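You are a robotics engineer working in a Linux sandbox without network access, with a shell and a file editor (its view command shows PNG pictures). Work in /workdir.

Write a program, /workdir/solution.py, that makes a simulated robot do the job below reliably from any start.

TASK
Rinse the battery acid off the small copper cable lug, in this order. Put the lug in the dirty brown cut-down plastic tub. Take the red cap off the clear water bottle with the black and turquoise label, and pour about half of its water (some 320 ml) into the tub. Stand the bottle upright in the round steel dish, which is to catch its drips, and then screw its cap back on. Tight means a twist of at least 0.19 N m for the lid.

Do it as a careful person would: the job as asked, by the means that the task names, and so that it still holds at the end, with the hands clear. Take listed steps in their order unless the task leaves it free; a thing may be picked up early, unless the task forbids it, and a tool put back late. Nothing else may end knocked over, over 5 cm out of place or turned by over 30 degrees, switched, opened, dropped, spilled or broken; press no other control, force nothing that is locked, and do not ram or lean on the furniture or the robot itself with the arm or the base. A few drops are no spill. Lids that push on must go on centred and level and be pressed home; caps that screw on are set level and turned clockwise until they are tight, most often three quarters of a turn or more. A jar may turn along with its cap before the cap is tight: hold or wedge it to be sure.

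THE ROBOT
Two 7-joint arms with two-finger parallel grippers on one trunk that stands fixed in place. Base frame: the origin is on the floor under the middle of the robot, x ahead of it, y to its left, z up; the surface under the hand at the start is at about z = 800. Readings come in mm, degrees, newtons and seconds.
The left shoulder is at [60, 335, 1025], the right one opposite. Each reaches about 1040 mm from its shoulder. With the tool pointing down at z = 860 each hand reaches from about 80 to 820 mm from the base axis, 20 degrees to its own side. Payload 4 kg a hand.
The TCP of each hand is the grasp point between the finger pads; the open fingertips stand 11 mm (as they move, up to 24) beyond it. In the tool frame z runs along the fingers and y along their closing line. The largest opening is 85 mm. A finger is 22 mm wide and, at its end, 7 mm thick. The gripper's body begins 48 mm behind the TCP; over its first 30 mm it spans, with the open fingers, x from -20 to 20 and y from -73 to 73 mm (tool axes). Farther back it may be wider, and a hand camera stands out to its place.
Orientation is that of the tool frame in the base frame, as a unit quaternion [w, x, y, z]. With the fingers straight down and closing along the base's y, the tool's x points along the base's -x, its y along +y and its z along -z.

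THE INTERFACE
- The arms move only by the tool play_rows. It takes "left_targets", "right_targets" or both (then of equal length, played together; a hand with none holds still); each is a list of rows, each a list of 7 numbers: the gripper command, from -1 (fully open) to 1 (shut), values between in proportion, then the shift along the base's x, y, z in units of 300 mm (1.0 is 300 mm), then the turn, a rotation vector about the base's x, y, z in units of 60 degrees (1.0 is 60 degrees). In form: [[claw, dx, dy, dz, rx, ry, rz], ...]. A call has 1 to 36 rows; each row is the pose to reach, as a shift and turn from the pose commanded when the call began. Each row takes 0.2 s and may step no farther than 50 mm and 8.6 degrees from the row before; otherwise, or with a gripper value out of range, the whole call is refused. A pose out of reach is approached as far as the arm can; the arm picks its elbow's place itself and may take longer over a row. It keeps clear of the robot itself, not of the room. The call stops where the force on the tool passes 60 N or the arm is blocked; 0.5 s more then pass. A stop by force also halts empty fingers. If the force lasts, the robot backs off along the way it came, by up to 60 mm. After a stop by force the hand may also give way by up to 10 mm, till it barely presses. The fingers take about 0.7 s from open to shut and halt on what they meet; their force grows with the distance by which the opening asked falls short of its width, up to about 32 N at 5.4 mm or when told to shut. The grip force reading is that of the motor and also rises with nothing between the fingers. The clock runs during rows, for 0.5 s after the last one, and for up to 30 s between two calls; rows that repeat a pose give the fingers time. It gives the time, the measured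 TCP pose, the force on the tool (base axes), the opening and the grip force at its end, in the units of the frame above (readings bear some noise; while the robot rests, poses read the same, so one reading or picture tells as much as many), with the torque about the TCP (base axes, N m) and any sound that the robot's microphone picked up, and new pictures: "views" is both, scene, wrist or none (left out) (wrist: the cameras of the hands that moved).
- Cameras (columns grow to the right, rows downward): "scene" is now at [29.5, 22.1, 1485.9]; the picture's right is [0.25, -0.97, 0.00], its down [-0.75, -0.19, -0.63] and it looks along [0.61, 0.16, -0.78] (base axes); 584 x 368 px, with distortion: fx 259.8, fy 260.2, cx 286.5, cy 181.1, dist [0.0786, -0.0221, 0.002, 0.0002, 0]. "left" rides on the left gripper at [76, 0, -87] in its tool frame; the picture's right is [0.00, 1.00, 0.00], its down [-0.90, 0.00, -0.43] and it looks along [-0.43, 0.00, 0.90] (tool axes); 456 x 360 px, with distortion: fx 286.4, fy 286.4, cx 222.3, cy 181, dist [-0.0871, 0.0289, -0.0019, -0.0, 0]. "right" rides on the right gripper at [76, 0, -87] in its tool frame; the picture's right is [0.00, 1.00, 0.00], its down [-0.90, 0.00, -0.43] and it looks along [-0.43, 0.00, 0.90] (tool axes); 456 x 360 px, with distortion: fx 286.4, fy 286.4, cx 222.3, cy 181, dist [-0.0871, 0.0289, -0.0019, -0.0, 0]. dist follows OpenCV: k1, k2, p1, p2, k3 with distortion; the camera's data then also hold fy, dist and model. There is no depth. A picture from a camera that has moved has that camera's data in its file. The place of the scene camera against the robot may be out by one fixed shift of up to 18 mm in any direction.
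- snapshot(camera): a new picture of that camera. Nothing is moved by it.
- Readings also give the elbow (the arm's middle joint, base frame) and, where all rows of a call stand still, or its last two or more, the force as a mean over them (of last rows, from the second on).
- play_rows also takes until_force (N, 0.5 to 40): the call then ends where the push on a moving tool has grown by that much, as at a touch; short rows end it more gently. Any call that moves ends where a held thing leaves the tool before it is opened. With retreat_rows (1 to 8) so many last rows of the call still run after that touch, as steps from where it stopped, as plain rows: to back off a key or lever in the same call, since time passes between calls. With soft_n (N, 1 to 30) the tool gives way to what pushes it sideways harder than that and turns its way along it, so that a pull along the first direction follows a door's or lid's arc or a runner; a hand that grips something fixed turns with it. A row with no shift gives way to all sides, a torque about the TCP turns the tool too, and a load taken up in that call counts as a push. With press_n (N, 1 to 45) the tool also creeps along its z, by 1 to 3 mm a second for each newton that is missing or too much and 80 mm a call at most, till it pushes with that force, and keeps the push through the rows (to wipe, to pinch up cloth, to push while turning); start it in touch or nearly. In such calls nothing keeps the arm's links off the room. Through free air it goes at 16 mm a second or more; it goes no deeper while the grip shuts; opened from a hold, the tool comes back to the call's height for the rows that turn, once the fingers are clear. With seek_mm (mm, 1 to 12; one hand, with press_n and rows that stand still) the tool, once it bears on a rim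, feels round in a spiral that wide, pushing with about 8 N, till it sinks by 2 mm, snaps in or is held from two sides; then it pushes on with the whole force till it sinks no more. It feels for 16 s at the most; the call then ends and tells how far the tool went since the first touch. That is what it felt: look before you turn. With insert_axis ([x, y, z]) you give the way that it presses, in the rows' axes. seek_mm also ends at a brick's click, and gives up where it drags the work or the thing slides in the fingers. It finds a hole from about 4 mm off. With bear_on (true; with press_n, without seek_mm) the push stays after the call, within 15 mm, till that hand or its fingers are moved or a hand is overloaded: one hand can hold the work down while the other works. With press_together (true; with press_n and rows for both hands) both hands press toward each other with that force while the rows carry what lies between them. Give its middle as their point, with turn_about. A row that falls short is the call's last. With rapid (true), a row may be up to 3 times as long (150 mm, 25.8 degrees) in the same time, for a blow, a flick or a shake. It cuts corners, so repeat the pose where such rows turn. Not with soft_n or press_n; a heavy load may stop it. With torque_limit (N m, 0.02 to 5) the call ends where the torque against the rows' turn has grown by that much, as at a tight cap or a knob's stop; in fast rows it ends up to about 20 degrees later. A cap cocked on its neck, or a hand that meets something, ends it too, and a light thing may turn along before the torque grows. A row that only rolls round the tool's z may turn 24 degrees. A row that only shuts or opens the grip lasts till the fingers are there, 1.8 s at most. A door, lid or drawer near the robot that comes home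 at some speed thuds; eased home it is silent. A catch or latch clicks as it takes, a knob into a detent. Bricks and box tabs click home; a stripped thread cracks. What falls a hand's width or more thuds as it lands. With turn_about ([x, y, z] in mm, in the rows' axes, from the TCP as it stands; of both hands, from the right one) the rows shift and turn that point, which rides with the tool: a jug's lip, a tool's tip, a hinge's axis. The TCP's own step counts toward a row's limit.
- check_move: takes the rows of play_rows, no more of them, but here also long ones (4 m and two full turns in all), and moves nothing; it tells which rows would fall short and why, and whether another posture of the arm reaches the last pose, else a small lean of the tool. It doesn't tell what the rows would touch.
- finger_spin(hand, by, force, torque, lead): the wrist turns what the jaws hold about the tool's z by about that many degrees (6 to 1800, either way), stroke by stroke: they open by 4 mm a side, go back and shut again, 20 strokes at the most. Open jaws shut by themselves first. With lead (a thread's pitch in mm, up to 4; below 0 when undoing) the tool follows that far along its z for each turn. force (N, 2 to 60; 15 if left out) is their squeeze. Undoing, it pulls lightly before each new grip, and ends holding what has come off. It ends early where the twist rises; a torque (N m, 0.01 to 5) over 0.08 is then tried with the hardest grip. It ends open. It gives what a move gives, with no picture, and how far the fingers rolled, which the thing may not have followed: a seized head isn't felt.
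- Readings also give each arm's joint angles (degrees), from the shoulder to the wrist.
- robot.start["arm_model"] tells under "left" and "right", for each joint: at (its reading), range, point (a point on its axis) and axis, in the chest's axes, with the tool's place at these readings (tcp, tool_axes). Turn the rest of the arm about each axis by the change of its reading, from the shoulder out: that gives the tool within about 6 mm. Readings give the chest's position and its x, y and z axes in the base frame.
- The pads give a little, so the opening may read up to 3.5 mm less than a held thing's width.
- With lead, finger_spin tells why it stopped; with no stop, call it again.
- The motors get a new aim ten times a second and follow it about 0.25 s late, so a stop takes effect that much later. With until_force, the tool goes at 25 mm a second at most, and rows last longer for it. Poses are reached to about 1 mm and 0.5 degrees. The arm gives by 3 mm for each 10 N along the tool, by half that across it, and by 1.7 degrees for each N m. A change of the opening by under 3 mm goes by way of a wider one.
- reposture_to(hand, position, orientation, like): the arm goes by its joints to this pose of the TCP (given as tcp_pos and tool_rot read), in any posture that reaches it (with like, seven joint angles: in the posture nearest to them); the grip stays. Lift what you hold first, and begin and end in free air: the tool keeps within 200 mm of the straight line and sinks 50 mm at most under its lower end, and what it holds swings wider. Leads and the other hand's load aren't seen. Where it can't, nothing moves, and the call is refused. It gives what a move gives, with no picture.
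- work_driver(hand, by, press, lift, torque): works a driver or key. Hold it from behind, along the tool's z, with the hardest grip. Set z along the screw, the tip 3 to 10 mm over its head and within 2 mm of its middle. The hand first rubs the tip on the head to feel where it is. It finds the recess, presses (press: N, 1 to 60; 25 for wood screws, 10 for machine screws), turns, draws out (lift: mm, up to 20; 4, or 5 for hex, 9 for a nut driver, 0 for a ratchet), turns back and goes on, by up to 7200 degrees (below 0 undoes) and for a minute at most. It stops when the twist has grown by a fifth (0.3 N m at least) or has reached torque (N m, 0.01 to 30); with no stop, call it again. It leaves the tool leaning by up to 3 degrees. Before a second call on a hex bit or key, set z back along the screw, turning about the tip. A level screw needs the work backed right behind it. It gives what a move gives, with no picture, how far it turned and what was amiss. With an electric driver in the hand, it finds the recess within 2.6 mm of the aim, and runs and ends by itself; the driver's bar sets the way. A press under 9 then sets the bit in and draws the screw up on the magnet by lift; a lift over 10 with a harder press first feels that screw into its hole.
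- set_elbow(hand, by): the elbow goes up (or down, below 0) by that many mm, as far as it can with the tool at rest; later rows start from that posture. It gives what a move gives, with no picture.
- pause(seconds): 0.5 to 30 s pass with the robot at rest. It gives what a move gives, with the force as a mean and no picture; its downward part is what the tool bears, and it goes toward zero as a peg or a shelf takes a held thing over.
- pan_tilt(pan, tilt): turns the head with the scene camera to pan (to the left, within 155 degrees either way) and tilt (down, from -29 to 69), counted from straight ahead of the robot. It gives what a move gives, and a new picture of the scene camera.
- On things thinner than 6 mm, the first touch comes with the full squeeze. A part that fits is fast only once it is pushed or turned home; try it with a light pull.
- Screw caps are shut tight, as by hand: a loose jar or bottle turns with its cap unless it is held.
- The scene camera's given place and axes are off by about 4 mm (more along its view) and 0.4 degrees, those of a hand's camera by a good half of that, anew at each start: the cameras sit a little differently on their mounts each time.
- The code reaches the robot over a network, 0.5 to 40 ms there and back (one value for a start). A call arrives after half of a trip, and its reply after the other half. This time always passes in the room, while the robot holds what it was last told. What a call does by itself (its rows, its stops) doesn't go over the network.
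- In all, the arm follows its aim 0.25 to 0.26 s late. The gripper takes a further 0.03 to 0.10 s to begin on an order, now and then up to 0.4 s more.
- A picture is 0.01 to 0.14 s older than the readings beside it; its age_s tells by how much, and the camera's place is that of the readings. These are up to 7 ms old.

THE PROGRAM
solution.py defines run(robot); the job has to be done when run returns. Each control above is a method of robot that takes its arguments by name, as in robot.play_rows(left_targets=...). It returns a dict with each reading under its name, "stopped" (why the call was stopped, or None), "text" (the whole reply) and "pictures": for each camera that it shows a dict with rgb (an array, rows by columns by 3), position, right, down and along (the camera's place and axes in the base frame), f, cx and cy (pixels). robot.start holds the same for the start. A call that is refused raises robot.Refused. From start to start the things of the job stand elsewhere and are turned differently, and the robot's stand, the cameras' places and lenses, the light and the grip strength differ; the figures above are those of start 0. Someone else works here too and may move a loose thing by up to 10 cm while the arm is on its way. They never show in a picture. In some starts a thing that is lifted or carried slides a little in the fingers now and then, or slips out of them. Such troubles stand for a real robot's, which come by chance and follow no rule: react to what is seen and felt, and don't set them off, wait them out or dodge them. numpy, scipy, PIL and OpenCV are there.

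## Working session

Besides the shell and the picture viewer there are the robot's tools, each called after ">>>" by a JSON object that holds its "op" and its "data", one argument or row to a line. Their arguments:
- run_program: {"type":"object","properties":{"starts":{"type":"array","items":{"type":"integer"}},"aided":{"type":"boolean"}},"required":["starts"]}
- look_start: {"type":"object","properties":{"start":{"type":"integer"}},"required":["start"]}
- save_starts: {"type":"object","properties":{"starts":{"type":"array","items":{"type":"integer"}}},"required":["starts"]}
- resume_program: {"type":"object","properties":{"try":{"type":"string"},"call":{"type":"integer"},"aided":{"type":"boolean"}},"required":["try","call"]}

Start 0 reads:
clock: 0.0
left_tcp_pos: [377.5, 263.0, 1154.0]
left_tool_rot: [0.0, 0.0, 1.0, 0.0]
left_contact_force: [-0.6, -0.7, 0.3]
left_wrist_torque: [-0.02, -0.01, 0.0]
left_opening: 85.1
left_grasp_force: 0.0
left_joint angles: [-2.0, 1.9, -14.3, 84.9, 0.4, 93.3, 167.8]
left_elbow: [71.3, 336.5, 1446.1]
right_tcp_pos: [457.6, -44.7, 1154.0]
right_tool_rot: [0.0, 0.0, 1.0, 0.0]
right_contact_force: [0.6, 0.5, 0.3]
right_wrist_torque: [0.02, -0.01, 0.0]
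right_opening: 85.3
right_grasp_force: 0.1
right_joint angles: [32.0, 25.7, -6.7, 53.6, 3.0, 100.8, 142.4]
right_elbow: [219.1, -235.6, 1401.8]
chest position: [0.2, -0.0, 1024.8]
chest axes: [[1.0, -0.0002, 0.0], [0.0002, 1.0, 0.0], [0.0, 0.0, 1.0]]
head pan, tilt: [14.4, 50.8]
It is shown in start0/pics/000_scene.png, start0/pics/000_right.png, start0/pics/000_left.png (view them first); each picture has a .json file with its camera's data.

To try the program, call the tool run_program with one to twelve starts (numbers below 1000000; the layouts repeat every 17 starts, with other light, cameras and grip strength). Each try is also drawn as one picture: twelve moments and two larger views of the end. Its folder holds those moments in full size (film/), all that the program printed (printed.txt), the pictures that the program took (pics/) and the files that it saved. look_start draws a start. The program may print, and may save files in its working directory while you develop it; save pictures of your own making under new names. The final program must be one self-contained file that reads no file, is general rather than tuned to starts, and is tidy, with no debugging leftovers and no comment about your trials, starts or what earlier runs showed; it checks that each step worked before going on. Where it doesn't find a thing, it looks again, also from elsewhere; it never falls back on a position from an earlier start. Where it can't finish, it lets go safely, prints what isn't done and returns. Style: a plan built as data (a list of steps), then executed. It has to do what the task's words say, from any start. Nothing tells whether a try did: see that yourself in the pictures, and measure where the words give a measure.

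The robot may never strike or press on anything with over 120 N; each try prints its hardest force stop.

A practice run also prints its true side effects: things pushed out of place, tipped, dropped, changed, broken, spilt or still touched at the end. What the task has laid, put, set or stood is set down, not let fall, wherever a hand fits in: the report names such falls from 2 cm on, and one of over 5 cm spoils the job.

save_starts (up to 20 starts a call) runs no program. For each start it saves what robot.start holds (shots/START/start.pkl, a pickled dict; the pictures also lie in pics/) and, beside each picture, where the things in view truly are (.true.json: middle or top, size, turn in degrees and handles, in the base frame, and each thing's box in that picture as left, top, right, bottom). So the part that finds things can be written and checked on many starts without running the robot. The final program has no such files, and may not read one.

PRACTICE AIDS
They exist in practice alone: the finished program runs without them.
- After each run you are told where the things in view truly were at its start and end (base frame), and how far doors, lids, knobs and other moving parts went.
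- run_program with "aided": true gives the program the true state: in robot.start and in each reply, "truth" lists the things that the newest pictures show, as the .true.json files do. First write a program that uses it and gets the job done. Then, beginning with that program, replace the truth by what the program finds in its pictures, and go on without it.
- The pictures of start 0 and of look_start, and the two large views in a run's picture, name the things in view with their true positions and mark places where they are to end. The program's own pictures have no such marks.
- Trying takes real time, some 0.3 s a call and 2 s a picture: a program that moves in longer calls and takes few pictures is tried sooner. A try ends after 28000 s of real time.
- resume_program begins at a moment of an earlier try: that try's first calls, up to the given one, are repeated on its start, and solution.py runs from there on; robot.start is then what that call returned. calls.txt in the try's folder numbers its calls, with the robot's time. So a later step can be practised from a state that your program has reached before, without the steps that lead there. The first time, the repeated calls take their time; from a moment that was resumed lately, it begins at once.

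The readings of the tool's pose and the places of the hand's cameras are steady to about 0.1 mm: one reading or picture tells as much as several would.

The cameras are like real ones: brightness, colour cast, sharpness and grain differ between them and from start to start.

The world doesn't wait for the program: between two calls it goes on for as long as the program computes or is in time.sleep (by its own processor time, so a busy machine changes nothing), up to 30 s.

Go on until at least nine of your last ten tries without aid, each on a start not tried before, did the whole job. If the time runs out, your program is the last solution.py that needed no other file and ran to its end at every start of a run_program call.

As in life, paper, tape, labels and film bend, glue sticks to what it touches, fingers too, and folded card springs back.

```bash
cd /workdir; ls -laR . | head -50; cat start0/pics/*.json; nproc; python3 -c "import cv2, scipy, numpy, sys; print(cv2.__version__, scipy.__version__, numpy.__version__, sys.version)"
```

```text
.:
total 16
drwxr-xr-x  4 agent agent 4096 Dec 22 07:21 .
drwxr-xr-x 22 root  root  4096 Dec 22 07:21 ..
drwxr-xr-x  2 agent agent 4096 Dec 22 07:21 pics
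drwxr-xr-x  3 agent agent 4096 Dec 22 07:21 start0

./pics:
total 8
drwxr-xr-x 2 agent agent 4096 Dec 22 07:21 .
drwxr-xr-x 4 agent agent 4096 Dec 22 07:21 ..

./start0:
total 12
drwxr-xr-x 3 agent agent 4096 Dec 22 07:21 .
drwxr-xr-x 4 agent agent 4096 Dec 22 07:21 ..
drwxr-xr-x 2 agent agent 4096 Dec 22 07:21 pics

./start0/pics:
total 760
drwxr-xr-x 2 agent agent   4096 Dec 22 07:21 .
drwxr-xr-x 3 agent agent   4096 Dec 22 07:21 ..
-rw-r--r-- 1 agent agent    270 Jan  1  1970 000_left.json
-rw-r--r-- 1 agent agent 198149 Jan  1  1970 000_left.png
-rw-r--r-- 1 agent agent    268 Jan  1  1970 000_right.json
-rw-r--r-- 1 agent agent 214804 Jan  1  1970 000_right.png
-rw-r--r-- 1 agent agent    271 Jan  1  1970 000_scene.json
-rw-r--r-- 1 agent agent 338116 Jan  1  1970 000_scene.png
{"position": [302.0, 263.2, 1241.6], "right": [0.0006, 1.0, 0.0009], "down": [0.9019, -0.0009, 0.4319], "along": [0.4319, 0.0005, -0.9019], "f": 286.4, "cx": 222.3, "cy": 181.0, "fy": 286.4, "dist": [-0.0871, 0.0289, -0.0019, -0.0, 0], "model": "radial", "age_s": 0.048}{"position": [381.8, -43.7, 1239.9], "right": [0.0008, 1.0, 0.0012], "down": [0.902, -0.0013, 0.4316], "along": [0.4316, 0.0007, -0.902], "f": 286.4, "cx": 222.3, "cy": 181.0, "fy": 286.4, "dist": [-0.0871, 0.0289, -0.0019, -0.0, 0], "model": "radial", "age_s": 0.021}{"position": [29.5, 22.1, 1485.9], "right": [0.2492, -0.9684, 0.0], "down": [-0.7509, -0.1933, -0.6315], "along": [0.6116, 0.1574, -0.7754], "f": 259.8, "cx": 286.5, "cy": 181.1, "fy": 260.2, "dist": [0.0786, -0.0221, 0.002, 0.0002, 0], "model": "radial", "age_s": 0.048}2
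4.12.0 1.16.1 2.3.5 3.13.15 (main, Aug  5 2026, 12:25:43) [GCC 15.3.0]
```

View /workdir/start0/pics/000_scene.png

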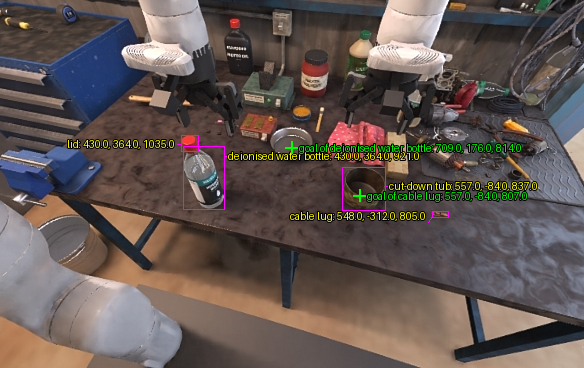

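View /workdir/start0/pics/000_right.png

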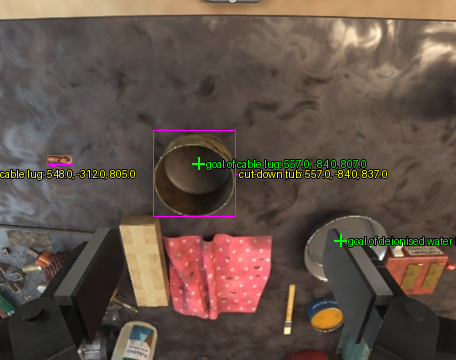

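View /workdir/start0/pics/000_left.png

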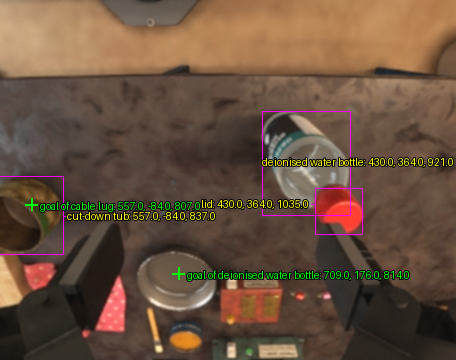

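>>> {"op": "save_starts", "data": {
  "starts": [0,1,2,3,4,5,6,7,8,9,10,11,12,13,14,15,16]
}}

```text
shots/0: start.pkl, pics/000_scene.true.json, pics/000_right.true.json, pics/000_left.true.json
shots/1: start.pkl, pics/000_scene.true.json, pics/000_right.true.json, pics/000_left.true.json
shots/2: start.pkl, pics/000_scene.true.json, pics/000_right.true.json, pics/000_left.true.json
shots/3: start.pkl, pics/000_scene.true.json, pics/000_right.true.json, pics/000_left.true.json
shots/4: start.pkl, pics/000_scene.true.json, pics/000_right.true.json, pics/000_left.true.json
shots/5: start.pkl, pics/000_scene.true.json, pics/000_right.true.json, pics/000_left.true.json
shots/6: start.pkl, pics/000_scene.true.json, pics/000_right.true.json, pics/000_left.true.json
shots/7: start.pkl, pics/000_scene.true.json, pics/000_right.true.json, pics/000_left.true.json
shots/8: start.pkl, pics/000_scene.true.json, pics/000_right.true.json, pics/000_left.true.json
shots/9: start.pkl, pics/000_scene.true.json, pics/000_right.true.json, pics/000_left.true.json
shots/10: start.pkl, pics/000_scene.true.json, pics/000_right.true.json, pics/000_left.true.json
shots/11: start.pkl, pics/000_scene.true.json, pics/000_right.true.json, pics/000_left.true.json
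shots/12: start.pkl, pics/000_scene.true.json, pics/000_right.true.json, pics/000_left.true.json
shots/13: start.pkl, pics/000_scene.true.json, pics/000_right.true.json, pics/000_left.true.json
shots/14: start.pkl, pics/000_scene.true.json, pics/000_right.true.json, pics/000_left.true.json
shots/15: start.pkl, pics/000_scene.true.json, pics/000_right.true.json, pics/000_left.true.json
shots/16: start.pkl, pics/000_scene.true.json, pics/000_right.true.json, pics/000_left.true.json
```

```bash
cd /workdir; ls shots/0 shots/0/pics; cat shots/0/pics/*.true.json; python3 -c "
import pickle
d=pickle.load(open('shots/0/start.pkl','rb'))
for k,v in d.items():
    if k=='pictures':
        for c,p in v.items():
            print(c,{a:(b if a!='rgb' else b.shape) for a,b in p.items()})
    else: print(k,repr(v))
"
```

```text
shots/0:
pics
start.pkl

shots/0/pics:
000_left.json
000_left.png
000_left.true.json
000_right.json
000_right.png
000_right.true.json
000_scene.json
000_scene.png
000_scene.true.json
{"time_s": 0.0, "things": [{"name": "cable lug", "centre": [548.0, -312.0, 805.0], "size": [38.0, 16.0, 10.0], "yaw": -95.0, "tilt": 0, "foot_top_z": [800.0, 810.0]}, {"name": "cut-down tub", "centre": [557.0, -84.0, 837.0], "size": [114.0, 111.0, 74.0], "yaw": 81.0, "tilt": 0, "foot_top_z": [800.0, 874.0], "box": [-17, 176, 63, 254]}, {"name": "deionised water bottle", "centre": [430.0, 364.0, 921.0], "size": [76.0, 76.0, 243.0], "yaw": -12.0, "tilt": 0, "foot_top_z": [800.0, 1043.0], "box": [262, 111, 350, 215]}, {"name": "dish", "top": [709.0, 176.0, 814.0], "size": [94.0, 94.0], "yaw": -118.0}, {"name": "lid", "centre": [430.0, 364.0, 1035.0], "size": [35.0, 35.0, 22.0], "yaw": -12.0, "tilt": 0, "foot_top_z": [1024.0, 1046.0], "box": [315, 188, 362, 234]}]}{"time_s": 0.0, "things":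 [{"name": "cable lug", "centre": [548.0, -312.0, 805.0], "size": [38.0, 16.0, 10.0], "yaw": -95.0, "tilt": 0, "foot_top_z": [800.0, 810.0], "box": [47, 155, 73, 164]}, {"name": "cut-down tub", "centre": [557.0, -84.0, 837.0], "size": [114.0, 111.0, 74.0], "yaw": 81.0, "tilt": 0, "foot_top_z": [800.0, 874.0], "box": [153, 130, 235, 216]}, {"name": "deionised water bottle", "centre": [430.0, 364.0, 921.0], "size": [76.0, 76.0, 243.0], "yaw": -12.0, "tilt": 0, "foot_top_z": [800.0, 1043.0]}, {"name": "dish", "top": [709.0, 176.0, 814.0], "size": [94.0, 94.0], "yaw": -118.0}, {"name": "lid", "centre": [430.0, 364.0, 1035.0], "size": [35.0, 35.0, 22.0], "yaw": -12.0, "tilt": 0, "foot_top_z": [1024.0, 1046.0]}]}{"time_s": 0.0, "things": [{"name": "cable lug", "centre": [548.0, -312.0, 805.0], "size": [38.0, 16.0, 10.0], "yaw": -95.0, "tilt": 0, "foot_top_z": [800.0, 810.0], "box": [432, 211, 448, 217]}, {"name": "cut-down tub", "centre": [557.0, -84.0, 837.0], "size": [114.0, 111.0, 74.0], "yaw": 81.0, "tilt": 0, "foot_top_z": [800.0, 874.0], "box": [342, 167, 385, 210]}, {"name": "deionised water bottle", "centre": [430.0, 364.0, 921.0], "size": [76.0, 76.0, 243.0], "yaw": -12.0, "tilt": 0, "foot_top_z": [800.0, 1043.0], "box": [183, 146, 224, 209]}, {"name": "dish", "top": [709.0, 176.0, 814.0], "size": [94.0, 94.0], "yaw": -118.0}, {"name": "lid", "centre": [430.0, 364.0, 1035.0], "size": [35.0, 35.0, 22.0], "yaw": -12.0, "tilt": 0, "foot_top_z": [1024.0, 1046.0], "box": [181, 135, 198, 151]}]}stopped None
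text 'clock: 0.0\nleft_tcp_pos: [377.5, 263.0, 1154.0]\nleft_tool_rot: [0.0, 0.0, 1.0, 0.0]\nleft_contact_force: [-0.6, -0.7, 0.3]\nleft_wrist_torque: [-0.02, -0.01, 0.0]\nleft_opening: 85.1\nleft_grasp_force: 0.0\nleft_joint angles: [-2.0, 1.9, -14.3, 84.9, 0.4, 93.3, 167.8]\nleft_elbow: [71.3, 336.5, 1446.1]\nright_tcp_pos: [457.6, -44.7, 1154.0]\nright_tool_rot: [0.0, 0.0, 1.0, 0.0]\nright_contact_force: [0.6, 0.5, 0.3]\nright_wrist_torque: [0.02, -0.01, 0.0]\nright_opening: 85.3\nright_grasp_force: 0.1\nright_joint angles: [32.0, 25.7, -6.7, 53.6, 3.0, 100.8, 142.4]\nright_elbow: [219.1, -235.6, 1401.8]\nchest position: [0.2, -0.0, 1024.8]\nchest axes: [[1.0, -0.0002, 0.0], [0.0002, 1.0, 0.0], [0.0, 0.0, 1.0]]\nhead pan, tilt: [14.4, 50.8]'
clock 0.0
left_tcp_pos [377.5, 263.0, 1154.0]
left_tool_rot [0.0, 0.0, 1.0, 0.0]
left_contact_force [-0.6, -0.7, 0.3]
left_wrist_torque [-0.02, -0.01, 0.0]
left_opening 85.1
left_grasp_force 0.0
left_joint angles [-2.0, 1.9, -14.3, 84.9, 0.4, 93.3, 167.8]
left_elbow [71.3, 336.5, 1446.1]
right_tcp_pos [457.6, -44.7, 1154.0]
right_tool_rot [0.0, 0.0, 1.0, 0.0]
right_contact_force [0.6, 0.5, 0.3]
right_wrist_torque [0.02, -0.01, 0.0]
right_opening 85.3
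right_grasp_force 0.1
right_joint angles [32.0, 25.7, -6.7, 53.6, 3.0, 100.8, 142.4]
right_elbow [219.1, -235.6, 1401.8]
chest position [0.2, -0.0, 1024.8]
chest axes [[1.0, -0.0002, 0.0], [0.0002, 1.0, 0.0], [0.0, 0.0, 1.0]]
head pan, tilt [14.4, 50.8]
scene {'position': array([  29.5,   22.1, 1485.9]), 'right': array([ 0.2492, -0.9684,  0.    ]), 'down': array([-0.7509, -0.1933, -0.6315]), 'along': array([ 0.6116,  0.1574, -0.7754]), 'f': 259.8, 'cx': 286.5, 'cy': 181.1, 'fy': 260.2, 'dist': array([ 0.0786, -0.0221,  0.002 ,  0.0002,  0.    ]), 'model': 'radial', 'age_s': 0.048, 'rgb': (368, 584, 3)}
right {'position': array([ 381.8,  -43.7, 1239.9]), 'right': array([8.0e-04, 1.0e+00, 1.2e-03]), 'down': array([ 0.902 , -0.0013,  0.4316]), 'along': array([ 4.316e-01,  7.000e-04, -9.020e-01]), 'f': 286.4, 'cx': 222.3, 'cy': 181.0, 'fy': 286.4, 'dist': array([-0.0871,  0.0289, -0.0019, -0.    ,  0.    ]), 'model': 'radial', 'age_s': 0.021, 'rgb': (360, 456, 3)}
left {'position': array([ 302. ,  263.2, 1241.6]), 'right': array([6.e-04, 1.e+00, 9.e-04]), 'down': array([ 9.019e-01, -9.000e-04,  4.319e-01]), 'along': array([ 4.319e-01,  5.000e-04, -9.019e-01]), 'f': 286.4, 'cx': 222.3, 'cy': 181.0, 'fy': 286.4, 'dist': array([-0.0871,  0.0289, -0.0019, -0.    ,  0.    ]), 'model': 'radial', 'age_s': 0.048, 'rgb': (360, 456, 3)}
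arm_model {'left': {'at': [-1.99, 1.87, -14.25, 84.88, 0.44, 93.28, 167.78], 'range': [[-175.0, 175.0], [-126.0, 126.0], [-175.0, 175.0], [2.0, 145.0], [-175.0, 175.0], [-117.0, 117.0], [-175.0, 175.0]], 'point': [[60.0, 330.0, -128.4], [59.8, 335.4, 0.0], [66.4, 342.0, 210.3], [71.9, 336.0, 420.6], [273.9, 285.7, 432.7], [377.3, 263.1, 438.8], [377.3, 262.9, 271.3]], 'axis': [[0.0, 0.0, -1.0], [-0.0346, 0.9994, 0.0], [0.0325, 0.0011, 0.9995], [0.2123, 0.9772, -0.008], [0.9757, -0.2115, 0.0577], [0.2119, 0.9773, -0.0003], [0.0005, -0.0004, -1.0]], 'slides': [False, False, False, False, False, False, False], 'tcp': [377.4, 262.8, 129.3], 'tool_axes': [[-1.0, 0.0003, -0.0005], [0.0003, 1.0, -0.0004], [0.0005, -0.0004, -1.0]]}, 'right': {'at': [32.04, 25.7, -6.74, 53.63, 2.97, 100.8, 142.43], 'range': [[-175.0, 175.0], [-126.0, 126.0], [-175.0, 175.0], [2.0, 145.0], [-175.0, 175.0], [-117.0, 117.0], [-175.0, 175.0]], 'point': [[60.0, -330.0, -128.4], [62.9, -334.6, 0.0], [143.6, -291.6, 189.6], [217.0, -238.1, 379.5], [375.3, -108.3, 418.9], [457.7, -44.7, 438.7], [457.6, -44.6, 271.3]], 'axis': [[0.0, 0.0, 1.0], [-0.5305, 0.8477, 0.0], [-0.3676, -0.2301, -0.9011], [-0.6165, 0.7857, 0.0509], [-0.7786, -0.5988, -0.1875], [-0.6096, 0.7927, 0.0], [-0.0001, -0.0001, 1.0]], 'slides': [False, False, False, False, False, False, False], 'tcp': [457.6, -44.6, 129.2], 'tool_axes': [[-1.0, 0.0002, -0.0001], [0.0002, 1.0, 0.0001], [0.0001, 0.0001, -1.0]]}}
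```

```bash
cd /workdir; cat > /tmp/summ.py <<'E'
import json,pickle,sys,glob,os
for s in sorted(int(x) for x in os.listdir('shots')):
    d=pickle.load(open(f'shots/{s}/start.pkl','rb'))
    t=json.load(open(f'shots/{s}/pics/000_scene.true.json'))
    print(s,'L',d['left_tcp_pos'],'R',d['right_tcp_pos'],'head',d['head pan, tilt'],'chest',d['chest position'], 'f',d['scene']['f'],d['left']['f'],d['right']['f'])
    for th in t['things']:
        print('    ',th['name'],th.get('centre',th.get('top')),th['size'],th['yaw'],th.get('tilt'),th.get('foot_top_z'),th.get('box'))
E
python3 /tmp/summ.py
```

```text
Traceback (most recent call last):
  File "/tmp/summ.py", line 5, in <module>
    print(s,'L',d['left_tcp_pos'],'R',d['right_tcp_pos'],'head',d['head pan, tilt'],'chest',d['chest position'], 'f',d['scene']['f'],d['left']['f'],d['right']['f'])
                                                                                                                     ~^^^^^^^^^
KeyError: 'scene'
```

```bash
cd /workdir; mkdir -p view; cat > /tmp/mont.py <<'E'
import cv2,numpy as np,pickle,sys
def ld(s,c):
    return pickle.load(open(f'shots/{s}/start.pkl','rb'))[c]['rgb'][:,:,::-1].copy()
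for k,grp in enumerate([range(0,6),range(6,12),range(12,17)]):
    ims=[]
    for s in grp:
        im=cv2.resize(ld(s,'scene'),None,fx=1.5,fy=1.5,interpolation=cv2.INTER_CUBIC)
        cv2.putText(im,str(s),(5,25),0,0.9,(0,255,255),2)
        ims.append(im)
    while len(ims)<6: ims.append(np.zeros_like(ims[0]))
    cv2.imwrite(f'view/m{k}.png',np.vstack([np.hstack(ims[i:i+2]) for i in (0,2,4)]))
E
python3 /tmp/mont.py
```

```text
Traceback (most recent call last):
  File "/tmp/mont.py", line 7, in <module>
    im=cv2.resize(ld(s,'scene'),None,fx=1.5,fy=1.5,interpolation=cv2.INTER_CUBIC)
                  ~~^^^^^^^^^^^
  File "/tmp/mont.py", line 3, in ld
    return pickle.load(open(f'shots/{s}/start.pkl','rb'))[c]['rgb'][:,:,::-1].copy()
           ~~~~~~~~~~~~~~~~~~~~~~~~~~~~~~~~~~~~~~~~~~~~~~^^^
KeyError: 'scene'
```

```bash
cd /workdir; sed -i "s/d\['scene'\]/d['pictures']['scene']/; s/d\['left'\]/d['pictures']['left']/; s/d\['right'\]/d['pictures']['right']/" /tmp/summ.py; python3 /tmp/summ.py; sed -i "s/'rb'))\[c\]/'rb'))['pictures'][c]/" /tmp/mont.py; python3 /tmp/mont.py
```

```text
0 L [377.5, 263.0, 1154.0] R [457.6, -44.7, 1154.0] head [14.4, 50.8] chest [0.2, -0.0, 1024.8] f 259.8 286.4 286.4
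     cable lug [548.0, -312.0, 805.0] [38.0, 16.0, 10.0] -95.0 0 [800.0, 810.0] [432, 211, 448, 217]
     cut-down tub [557.0, -84.0, 837.0] [114.0, 111.0, 74.0] 81.0 0 [800.0, 874.0] [342, 167, 385, 210]
     deionised water bottle [430.0, 364.0, 921.0] [76.0, 76.0, 243.0] -12.0 0 [800.0, 1043.0] [183, 146, 224, 209]
     dish [709.0, 176.0, 814.0] [94.0, 94.0] -118.0 None None None
     lid [430.0, 364.0, 1035.0] [35.0, 35.0, 22.0] -12.0 0 [1024.0, 1046.0] [181, 135, 198, 151]
1 L [370.0, 68.0, 1203.2] R [366.4, -278.3, 1194.4] head [-21.3, 55.9] chest [0.0, -0.2, 1024.7] f 282.9 286.4 286.4
     cable lug [524.0, -418.0, 805.0] [38.0, 16.0, 10.0] 21.0 0 [800.0, 810.0] [339, 129, 349, 138]
     cut-down tub [494.0, -293.0, 837.0] [114.0, 111.0, 74.0] -27.0 0 [800.0, 874.0] [293, 121, 334, 167]
     deionised water bottle [354.0, 43.0, 921.0] [76.0, 76.0, 243.0] 144.0 0 [800.0, 1043.0] [175, 177, 226, 245]
     dish [628.0, 137.0, 814.0] [94.0, 94.0] 114.0 None None None
     lid [354.0, 43.0, 1035.0] [35.0, 35.0, 22.0] 144.0 0 [1024.0, 1046.0] [172, 167, 194, 189]
2 L [348.5, 141.9, 1198.6] R [422.6, -181.4, 1154.0] head [3.9, 50.8] chest [0.1, -0.0, 1024.7] f 279.6 286.4 286.4
     cable lug [407.0, -317.0, 805.0] [38.0, 16.0, 10.0] 176.0 0 [800.0, 810.0] [414, 232, 422, 246]
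     cut-down tub [427.0, -41.0, 837.0] [114.0, 111.0, 74.0] 105.0 0 [800.0, 874.0] [292, 192, 337, 242]
     deionised water bottle [469.0, 171.0, 921.0] [76.0, 76.0, 243.0] -103.0 0 [800.0, 1043.0] [214, 151, 251, 218]
     dish [712.0, 148.0, 814.0] [94.0, 94.0] 100.0 None None None
     lid [469.0, 171.0, 1035.0] [35.0, 35.0, 22.0] -103.0 0 [1024.0, 1046.0] [217, 139, 234, 157]
3 L [337.1, 167.1, 1197.2] R [364.7, -92.2, 1154.0] head [-4.0, 42.8] chest [0.1, 0.0, 1024.8] f 267.6 286.4 286.4
     cable lug [394.0, -347.0, 805.0] [38.0, 16.0, 10.0] 164.0 0 [800.0, 810.0] [400, 265, 406, 278]
     cut-down tub [536.0, -115.0, 837.0] [114.0, 111.0, 74.0] 41.0 0 [800.0, 874.0] [293, 203, 332, 247]
     deionised water bottle [523.0, 224.0, 921.0] [76.0, 76.0, 243.0] -50.0 0 [800.0, 1043.0] [170, 193, 212, 254]
     dish [707.0, 138.0, 815.0] [94.0, 94.0] 142.0 None None None
     lid [523.0, 224.0, 1035.0] [35.0, 35.0, 22.0] -50.0 0 [1024.0, 1046.0] [169, 180, 184, 195]
4 L [393.6, 237.5, 1154.3] R [366.6, -82.9, 1154.0] head [-2.4, 54.3] chest [0.1, -0.0, 1024.9] f 259.7 286.4 286.4
     cable lug [430.0, -231.0, 805.0] [38.0, 16.0, 10.0] -175.0 0 [800.0, 810.0] [355, 197, 363, 209]
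     cut-down tub [485.0, 76.0, 837.0] [114.0, 111.0, 74.0] 175.0 0 [800.0, 874.0] [232, 162, 274, 206]
     deionised water bottle [511.0, 273.0, 921.0] [76.0, 76.0, 243.0] -53.0 0 [800.0, 1043.0] [156, 132, 204, 196]
     dish [740.0, 77.0, 815.0] [94.0, 94.0] 60.0 None None None
     lid [511.0, 273.0, 1035.0] [35.0, 35.0, 22.0] -53.0 0 [1024.0, 1046.0] [152, 121, 171, 138]
5 L [325.4, 325.0, 1184.9] R [370.0, -68.3, 1154.0] head [5.2, 56.7] chest [0.1, -0.1, 1025.0] f 262.3 286.4 286.4
     cable lug [494.0, -170.0, 805.0] [38.0, 16.0, 10.0] -37.0 0 [800.0, 810.0] [355, 171, 365, 181]
     cut-down tub [441.0, 47.0, 837.0] [114.0, 111.0, 74.0] -25.0 0 [800.0, 874.0] [267, 155, 308, 201]
     deionised water bottle [382.0, 310.0, 921.0] [76.0, 76.0, 243.0] 47.0 0 [800.0, 1043.0] [158, 142, 208, 207]
     dish [652.0, 138.0, 814.0] [94.0, 94.0] 26.0 None None None
     lid [382.0, 310.0, 1035.0] [35.0, 35.0, 22.0] 47.0 0 [1024.0, 1046.0] [153, 132, 173, 150]
6 L [373.9, 267.3, 1154.1] R [366.9, -82.9, 1154.0] head [4.4, 45.3] chest [0.0, 0.1, 1024.8] f 212.6 286.4 286.4
     cable lug [469.0, -436.0, 805.0] [38.0, 16.0, 10.0] -78.0 0 [800.0, 810.0] [417, 235, 429, 240]
     cut-down tub [518.0, -128.0, 837.0] [114.0, 111.0, 74.0] 165.0 0 [800.0, 874.0] [315, 195, 350, 232]
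     deionised water bottle [437.0, 363.0, 921.0] [76.0, 76.0, 243.0] -131.0 0 [800.0, 1043.0] [165, 186, 206, 240]
     dish [655.0, 178.0, 814.0] [94.0, 94.0] 102.0 None None None
     lid [437.0, 363.0, 1035.0] [35.0, 35.0, 22.0] -131.0 0 [1024.0, 1046.0] [161, 178, 178, 192]Traceback (most recent call last):
  File "/tmp/summ.py", line 7, in <module>
    print('    ',th['name'],th.get('centre',th.get('top')),th['size'],th['yaw'],th.get('tilt'),th.get('foot_top_z'),th.get('box'))
                                                           ~~^^^^^^^^
KeyError: 'size'
```

```bash
cd /workdir; cat shots/7/pics/000_scene.true.json; echo; sed -i "s/th\['size'\],th\['yaw'\]/th.get('size'),th.get('yaw')/" /tmp/summ.py; python3 /tmp/summ.py | tail -n +43
```

```text
{"time_s": 0.0, "things": [{"name": "cable lug", "centre": [360.0, -52.0, 805.0], "size": [38.0, 16.0, 10.0], "yaw": 112.0, "tilt": 0, "foot_top_z": [800.0, 810.0], "box": [325, 219, 337, 225]}, {"name": "cut-down tub", "centre": [465.0, -331.0, 837.0], "size": [114.0, 111.0, 74.0], "yaw": 51.0, "tilt": 0, "foot_top_z": [800.0, 874.0], "box": [405, 185, 458, 230]}, {"name": "deionised water bottle", "centre": [448.0, 395.0, 921.0], "size": [76.0, 76.0, 243.0], "yaw": -172.0, "tilt": 0, "foot_top_z": [800.0, 1043.0], "box": [184, 126, 222, 182]}, {"name": "dish", "top": [623.0, 40.0, 815.0], "size": [94.0, 94.0], "yaw": -34.0}, {"name": "lid", "centre": [448.0, 395.0, 1035.0], "size": [35.0, 35.0, 22.0], "yaw": -172.0, "tilt": 0, "foot_top_z": [1024.0, 1046.0], "box": [180, 117, 196, 131]}]}
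     tester switch [668.0, 282.0, 824.0] None None None None [230, 177, 236, 183]
7 L [334.0, 172.8, 1216.5] R [360.6, -107.0, 1154.0] head [13.7, 55.0] chest [-0.0, 0.1, 1024.8] f 224.7 286.4 286.4
     cable lug [360.0, -52.0, 805.0] [38.0, 16.0, 10.0] 112.0 0 [800.0, 810.0] [325, 219, 337, 225]
     cut-down tub [465.0, -331.0, 837.0] [114.0, 111.0, 74.0] 51.0 0 [800.0, 874.0] [405, 185, 458, 230]
     deionised water bottle [448.0, 395.0, 921.0] [76.0, 76.0, 243.0] -172.0 0 [800.0, 1043.0] [184, 126, 222, 182]
     dish [623.0, 40.0, 815.0] [94.0, 94.0] -34.0 None None None
     lid [448.0, 395.0, 1035.0] [35.0, 35.0, 22.0] -172.0 0 [1024.0, 1046.0] [180, 117, 196, 131]
8 L [361.5, 103.2, 1154.0] R [348.2, -142.3, 1221.6] head [-2.8, 43.8] chest [-0.2, 0.2, 1024.8] f 282.7 286.4 286.4
     cable lug [536.0, -330.0, 805.0] [38.0, 16.0, 10.0] -74.0 0 [800.0, 810.0] [384, 225, 397, 232]
     cut-down tub [484.0, -203.0, 837.0] [114.0, 111.0, 74.0] -90.0 0 [800.0, 874.0] [330, 213, 378, 263]
     deionised water bottle [478.0, 137.0, 921.0] [76.0, 76.0, 243.0] -6.0 0 [800.0, 1043.0] [203, 195, 242, 264]
     dish [645.0, 92.0, 815.0] [94.0, 94.0] -168.0 None None None
     lid [478.0, 137.0, 1035.0] [35.0, 35.0, 22.0] -6.0 0 [1024.0, 1046.0] [205, 184, 222, 202]
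     steel parts dish [645.0, 92.0, 822.0] [150.0, 146.0, 42.0] -168.0 1 [799.0, 845.0] [222, 180, 272, 219]
9 L [372.5, 54.2, 1154.0] R [302.4, -223.2, 1223.5] head [-30.3, 51.2] chest [0.1, -0.0, 1024.8] f 244.9 286.4 286.4
     cable lug [475.0, -437.0, 805.0] [38.0, 16.0, 10.0] 112.0 0 [800.0, 810.0] [313, 166, 321, 173]
     cut-down tub [475.0, -130.0, 837.0] [114.0, 111.0, 74.0] 58.0 0 [800.0, 874.0] [217, 178, 257, 221]
     deionised water bottle [491.0, 22.0, 921.0] [76.0, 76.0, 243.0] -151.0 0 [800.0, 1043.0] [155, 174, 203, 235]
     lid [491.0, 22.0, 1035.0] [35.0, 35.0, 22.0] -151.0 0 [1024.0, 1046.0] [150, 166, 170, 182]
     steel parts dish [650.0, 32.0, 822.0] [150.0, 146.0, 42.0] 79.0 1 [799.0, 845.0] [144, 164, 194, 201]
10 L [382.1, 255.8, 1154.0] R [367.0, -82.5, 1154.0] head [-2.6, 48.0] chest [-0.0, -0.2, 1024.8] f 251.3 286.4 286.4
     cable lug [462.0, -367.0, 805.0] [38.0, 16.0, 10.0] -41.0 0 [800.0, 810.0] [396, 213, 404, 223]
     cut-down tub [533.0, 68.0, 837.0] [114.0, 111.0, 74.0] -101.0 0 [800.0, 874.0] [242, 178, 279, 219]
     deionised water bottle [427.0, 232.0, 921.0] [76.0, 76.0, 243.0] 32.0 0 [800.0, 1043.0] [176, 187, 220, 248]
     dish [721.0, 177.0, 814.0] [94.0, 94.0] -50.0 None None None
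     lid [427.0, 232.0, 1035.0] [35.0, 35.0, 22.0] 32.0 0 [1024.0, 1046.0] [174, 178, 192, 195]
11 L [405.3, 217.4, 1154.0] R [350.6, -137.0, 1154.2] head [-2.2, 50.6] chest [0.2, -0.0, 1024.8] f 285.9 286.4 286.4
     cable lug [597.0, -409.0, 805.0] [38.0, 16.0, 10.0] -49.0 0 [800.0, 810.0] [406, 169, 416, 179]
     cut-down tub [483.0, -102.0, 837.0] [114.0, 111.0, 74.0] 23.0 0 [800.0, 874.0] [295, 176, 339, 225]
     deionised water bottle [451.0, 165.0, 921.0] [76.0, 76.0, 243.0] -157.0 0 [800.0, 1043.0] [189, 165, 233, 234]
     dish [671.0, 226.0, 814.0] [94.0, 94.0] -71.0 None None None
     lid [451.0, 165.0, 1035.0] [35.0, 35.0, 22.0] -157.0 0 [1024.0, 1046.0] [190, 154, 208, 172]
     steel parts dish [671.0, 226.0, 821.0] [150.0, 146.0, 42.0] -71.0 0 [800.0, 842.0] [179, 138, 229, 176]
12 L [390.1, 243.3, 1154.3] R [374.8, -31.8, 1225.4] head [18.6, 58.9] chest [0.1, 0.0, 1024.8] f 254.8 286.4 286.4
     cable lug [485.0, -149.0, 805.0] [38.0, 16.0, 10.0] -148.0 0 [800.0, 810.0] [386, 178, 395, 189]
     cut-down tub [417.0, 70.0, 837.0] [114.0, 111.0, 74.0] -131.0 0 [800.0, 874.0] [296, 153, 337, 198]
     deionised water bottle [515.0, 210.0, 921.0] [76.0, 76.0, 243.0] 0.0 0 [800.0, 1043.0] [267, 93, 294, 155]
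     dish [675.0, 279.0, 814.0] [94.0, 94.0] 95.0 None None None
     lid [515.0, 210.0, 1035.0] [35.0, 35.0, 22.0] 0.0 0 [1024.0, 1046.0] [273, 80, 287, 96]
     steel parts dish [675.0, 279.0, 821.0] [150.0, 146.0, 42.0] 95.0 0 [800.0, 842.0] [256, 86, 299, 117]
13 L [373.1, 269.4, 1208.5] R [457.4, -48.1, 1154.3] head [12.4, 55.4] chest [-0.2, -0.0, 1024.8] f 261.2 286.4 286.4
     cable lug [502.0, 39.0, 805.0] [38.0, 16.0, 10.0] 71.0 0 [800.0, 810.0] [304, 173, 315, 182]
     cut-down tub [577.0, -142.0, 837.0] [114.0, 111.0, 74.0] 170.0 0 [800.0, 874.0] [352, 140, 396, 183]
     deionised water bottle [479.0, 337.0, 921.0] [76.0, 76.0, 243.0] -68.0 0 [800.0, 1043.0] [190, 112, 229, 176]
     dish [652.0, 255.0, 814.0] [94.0, 94.0] 19.0 None None None
     lid [479.0, 337.0, 1035.0] [35.0, 35.0, 22.0] -68.0 0 [1024.0, 1046.0] [188, 101, 205, 117]
14 L [395.1, 373.1, 1154.0] R [375.9, -18.4, 1227.2] head [33.4, 61.4] chest [-0.1, -0.2, 1024.8] f 216.3 286.4 286.4
     cable lug [389.0, 57.0, 805.0] [38.0, 16.0, 10.0] 42.0 0 [800.0, 810.0] [338, 185, 343, 197]
     cut-down tub [496.0, -33.0, 837.0] [114.0, 111.0, 74.0] 21.0 0 [800.0, 874.0] [362, 155, 406, 196]
     deionised water bottle [372.0, 371.0, 921.0] [76.0, 76.0, 243.0] -60.0 0 [800.0, 1043.0] [245, 105, 272, 160]
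     dish [604.0, 228.0, 814.0] [94.0, 94.0] 111.0 None None None
     lid [372.0, 371.0, 1035.0] [35.0, 35.0, 22.0] -60.0 0 [1024.0, 1046.0] [247, 94, 261, 109]
     steel parts dish [604.0, 228.0, 821.0] [150.0, 146.0, 42.0] 111.0 0 [800.0, 842.0] [308, 108, 348, 141]
     tester switch [668.0, 382.0, 824.0] None None None None [299, 95, 305, 103]
15 L [284.7, 246.1, 1242.4] R [459.1, -26.2, 1154.2] head [5.9, 42.3] chest [-0.1, -0.2, 1024.8] f 225.7 286.4 286.4
     cable lug [593.0, -66.0, 805.0] [38.0, 16.0, 10.0] -124.0 0 [800.0, 810.0] [316, 214, 325, 220]
     cut-down tub [490.0, 47.0, 837.0] [114.0, 111.0, 74.0] 150.0 0 [800.0, 874.0] [271, 212, 306, 252]
     deionised water bottle [459.0, 225.0, 921.0] [76.0, 76.0, 243.0] -105.0 0 [800.0, 1043.0] [215, 196, 248, 252]
     dish [708.0, 212.0, 814.0] [94.0, 94.0] -40.0 None None None
     lid [459.0, 225.0, 1035.0] [35.0, 35.0, 22.0] -105.0 0 [1024.0, 1046.0] [217, 187, 231, 201]
16 L [361.6, 283.7, 1190.5] R [460.0, -1.4, 1154.3] head [18.3, 50.2] chest [-0.2, 0.1, 1024.9] f 265.9 286.4 286.4
     cable lug [591.0, -279.0, 805.0] [38.0, 16.0, 10.0] -172.0 0 [800.0, 810.0] [437, 208, 445, 219]
     cut-down tub [423.0, 149.0, 837.0] [114.0, 111.0, 74.0] -167.0 0 [800.0, 874.0] [264, 190, 306, 237]
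     deionised water bottle [547.0, 401.0, 921.0] [76.0, 76.0, 243.0] -24.0 0 [800.0, 1043.0] [204, 115, 237, 178]
     dish [653.0, 138.0, 814.0] [94.0, 94.0] 97.0 None None None
     lid [547.0, 401.0, 1035.0] [35.0, 35.0, 22.0] -24.0 0 [1024.0, 1046.0] [204, 105, 219, 120]
     steel parts dish [653.0, 138.0, 821.0] [150.0, 146.0, 42.0] 97.0 0 [800.0, 842.0] [287, 143, 333, 179]
```

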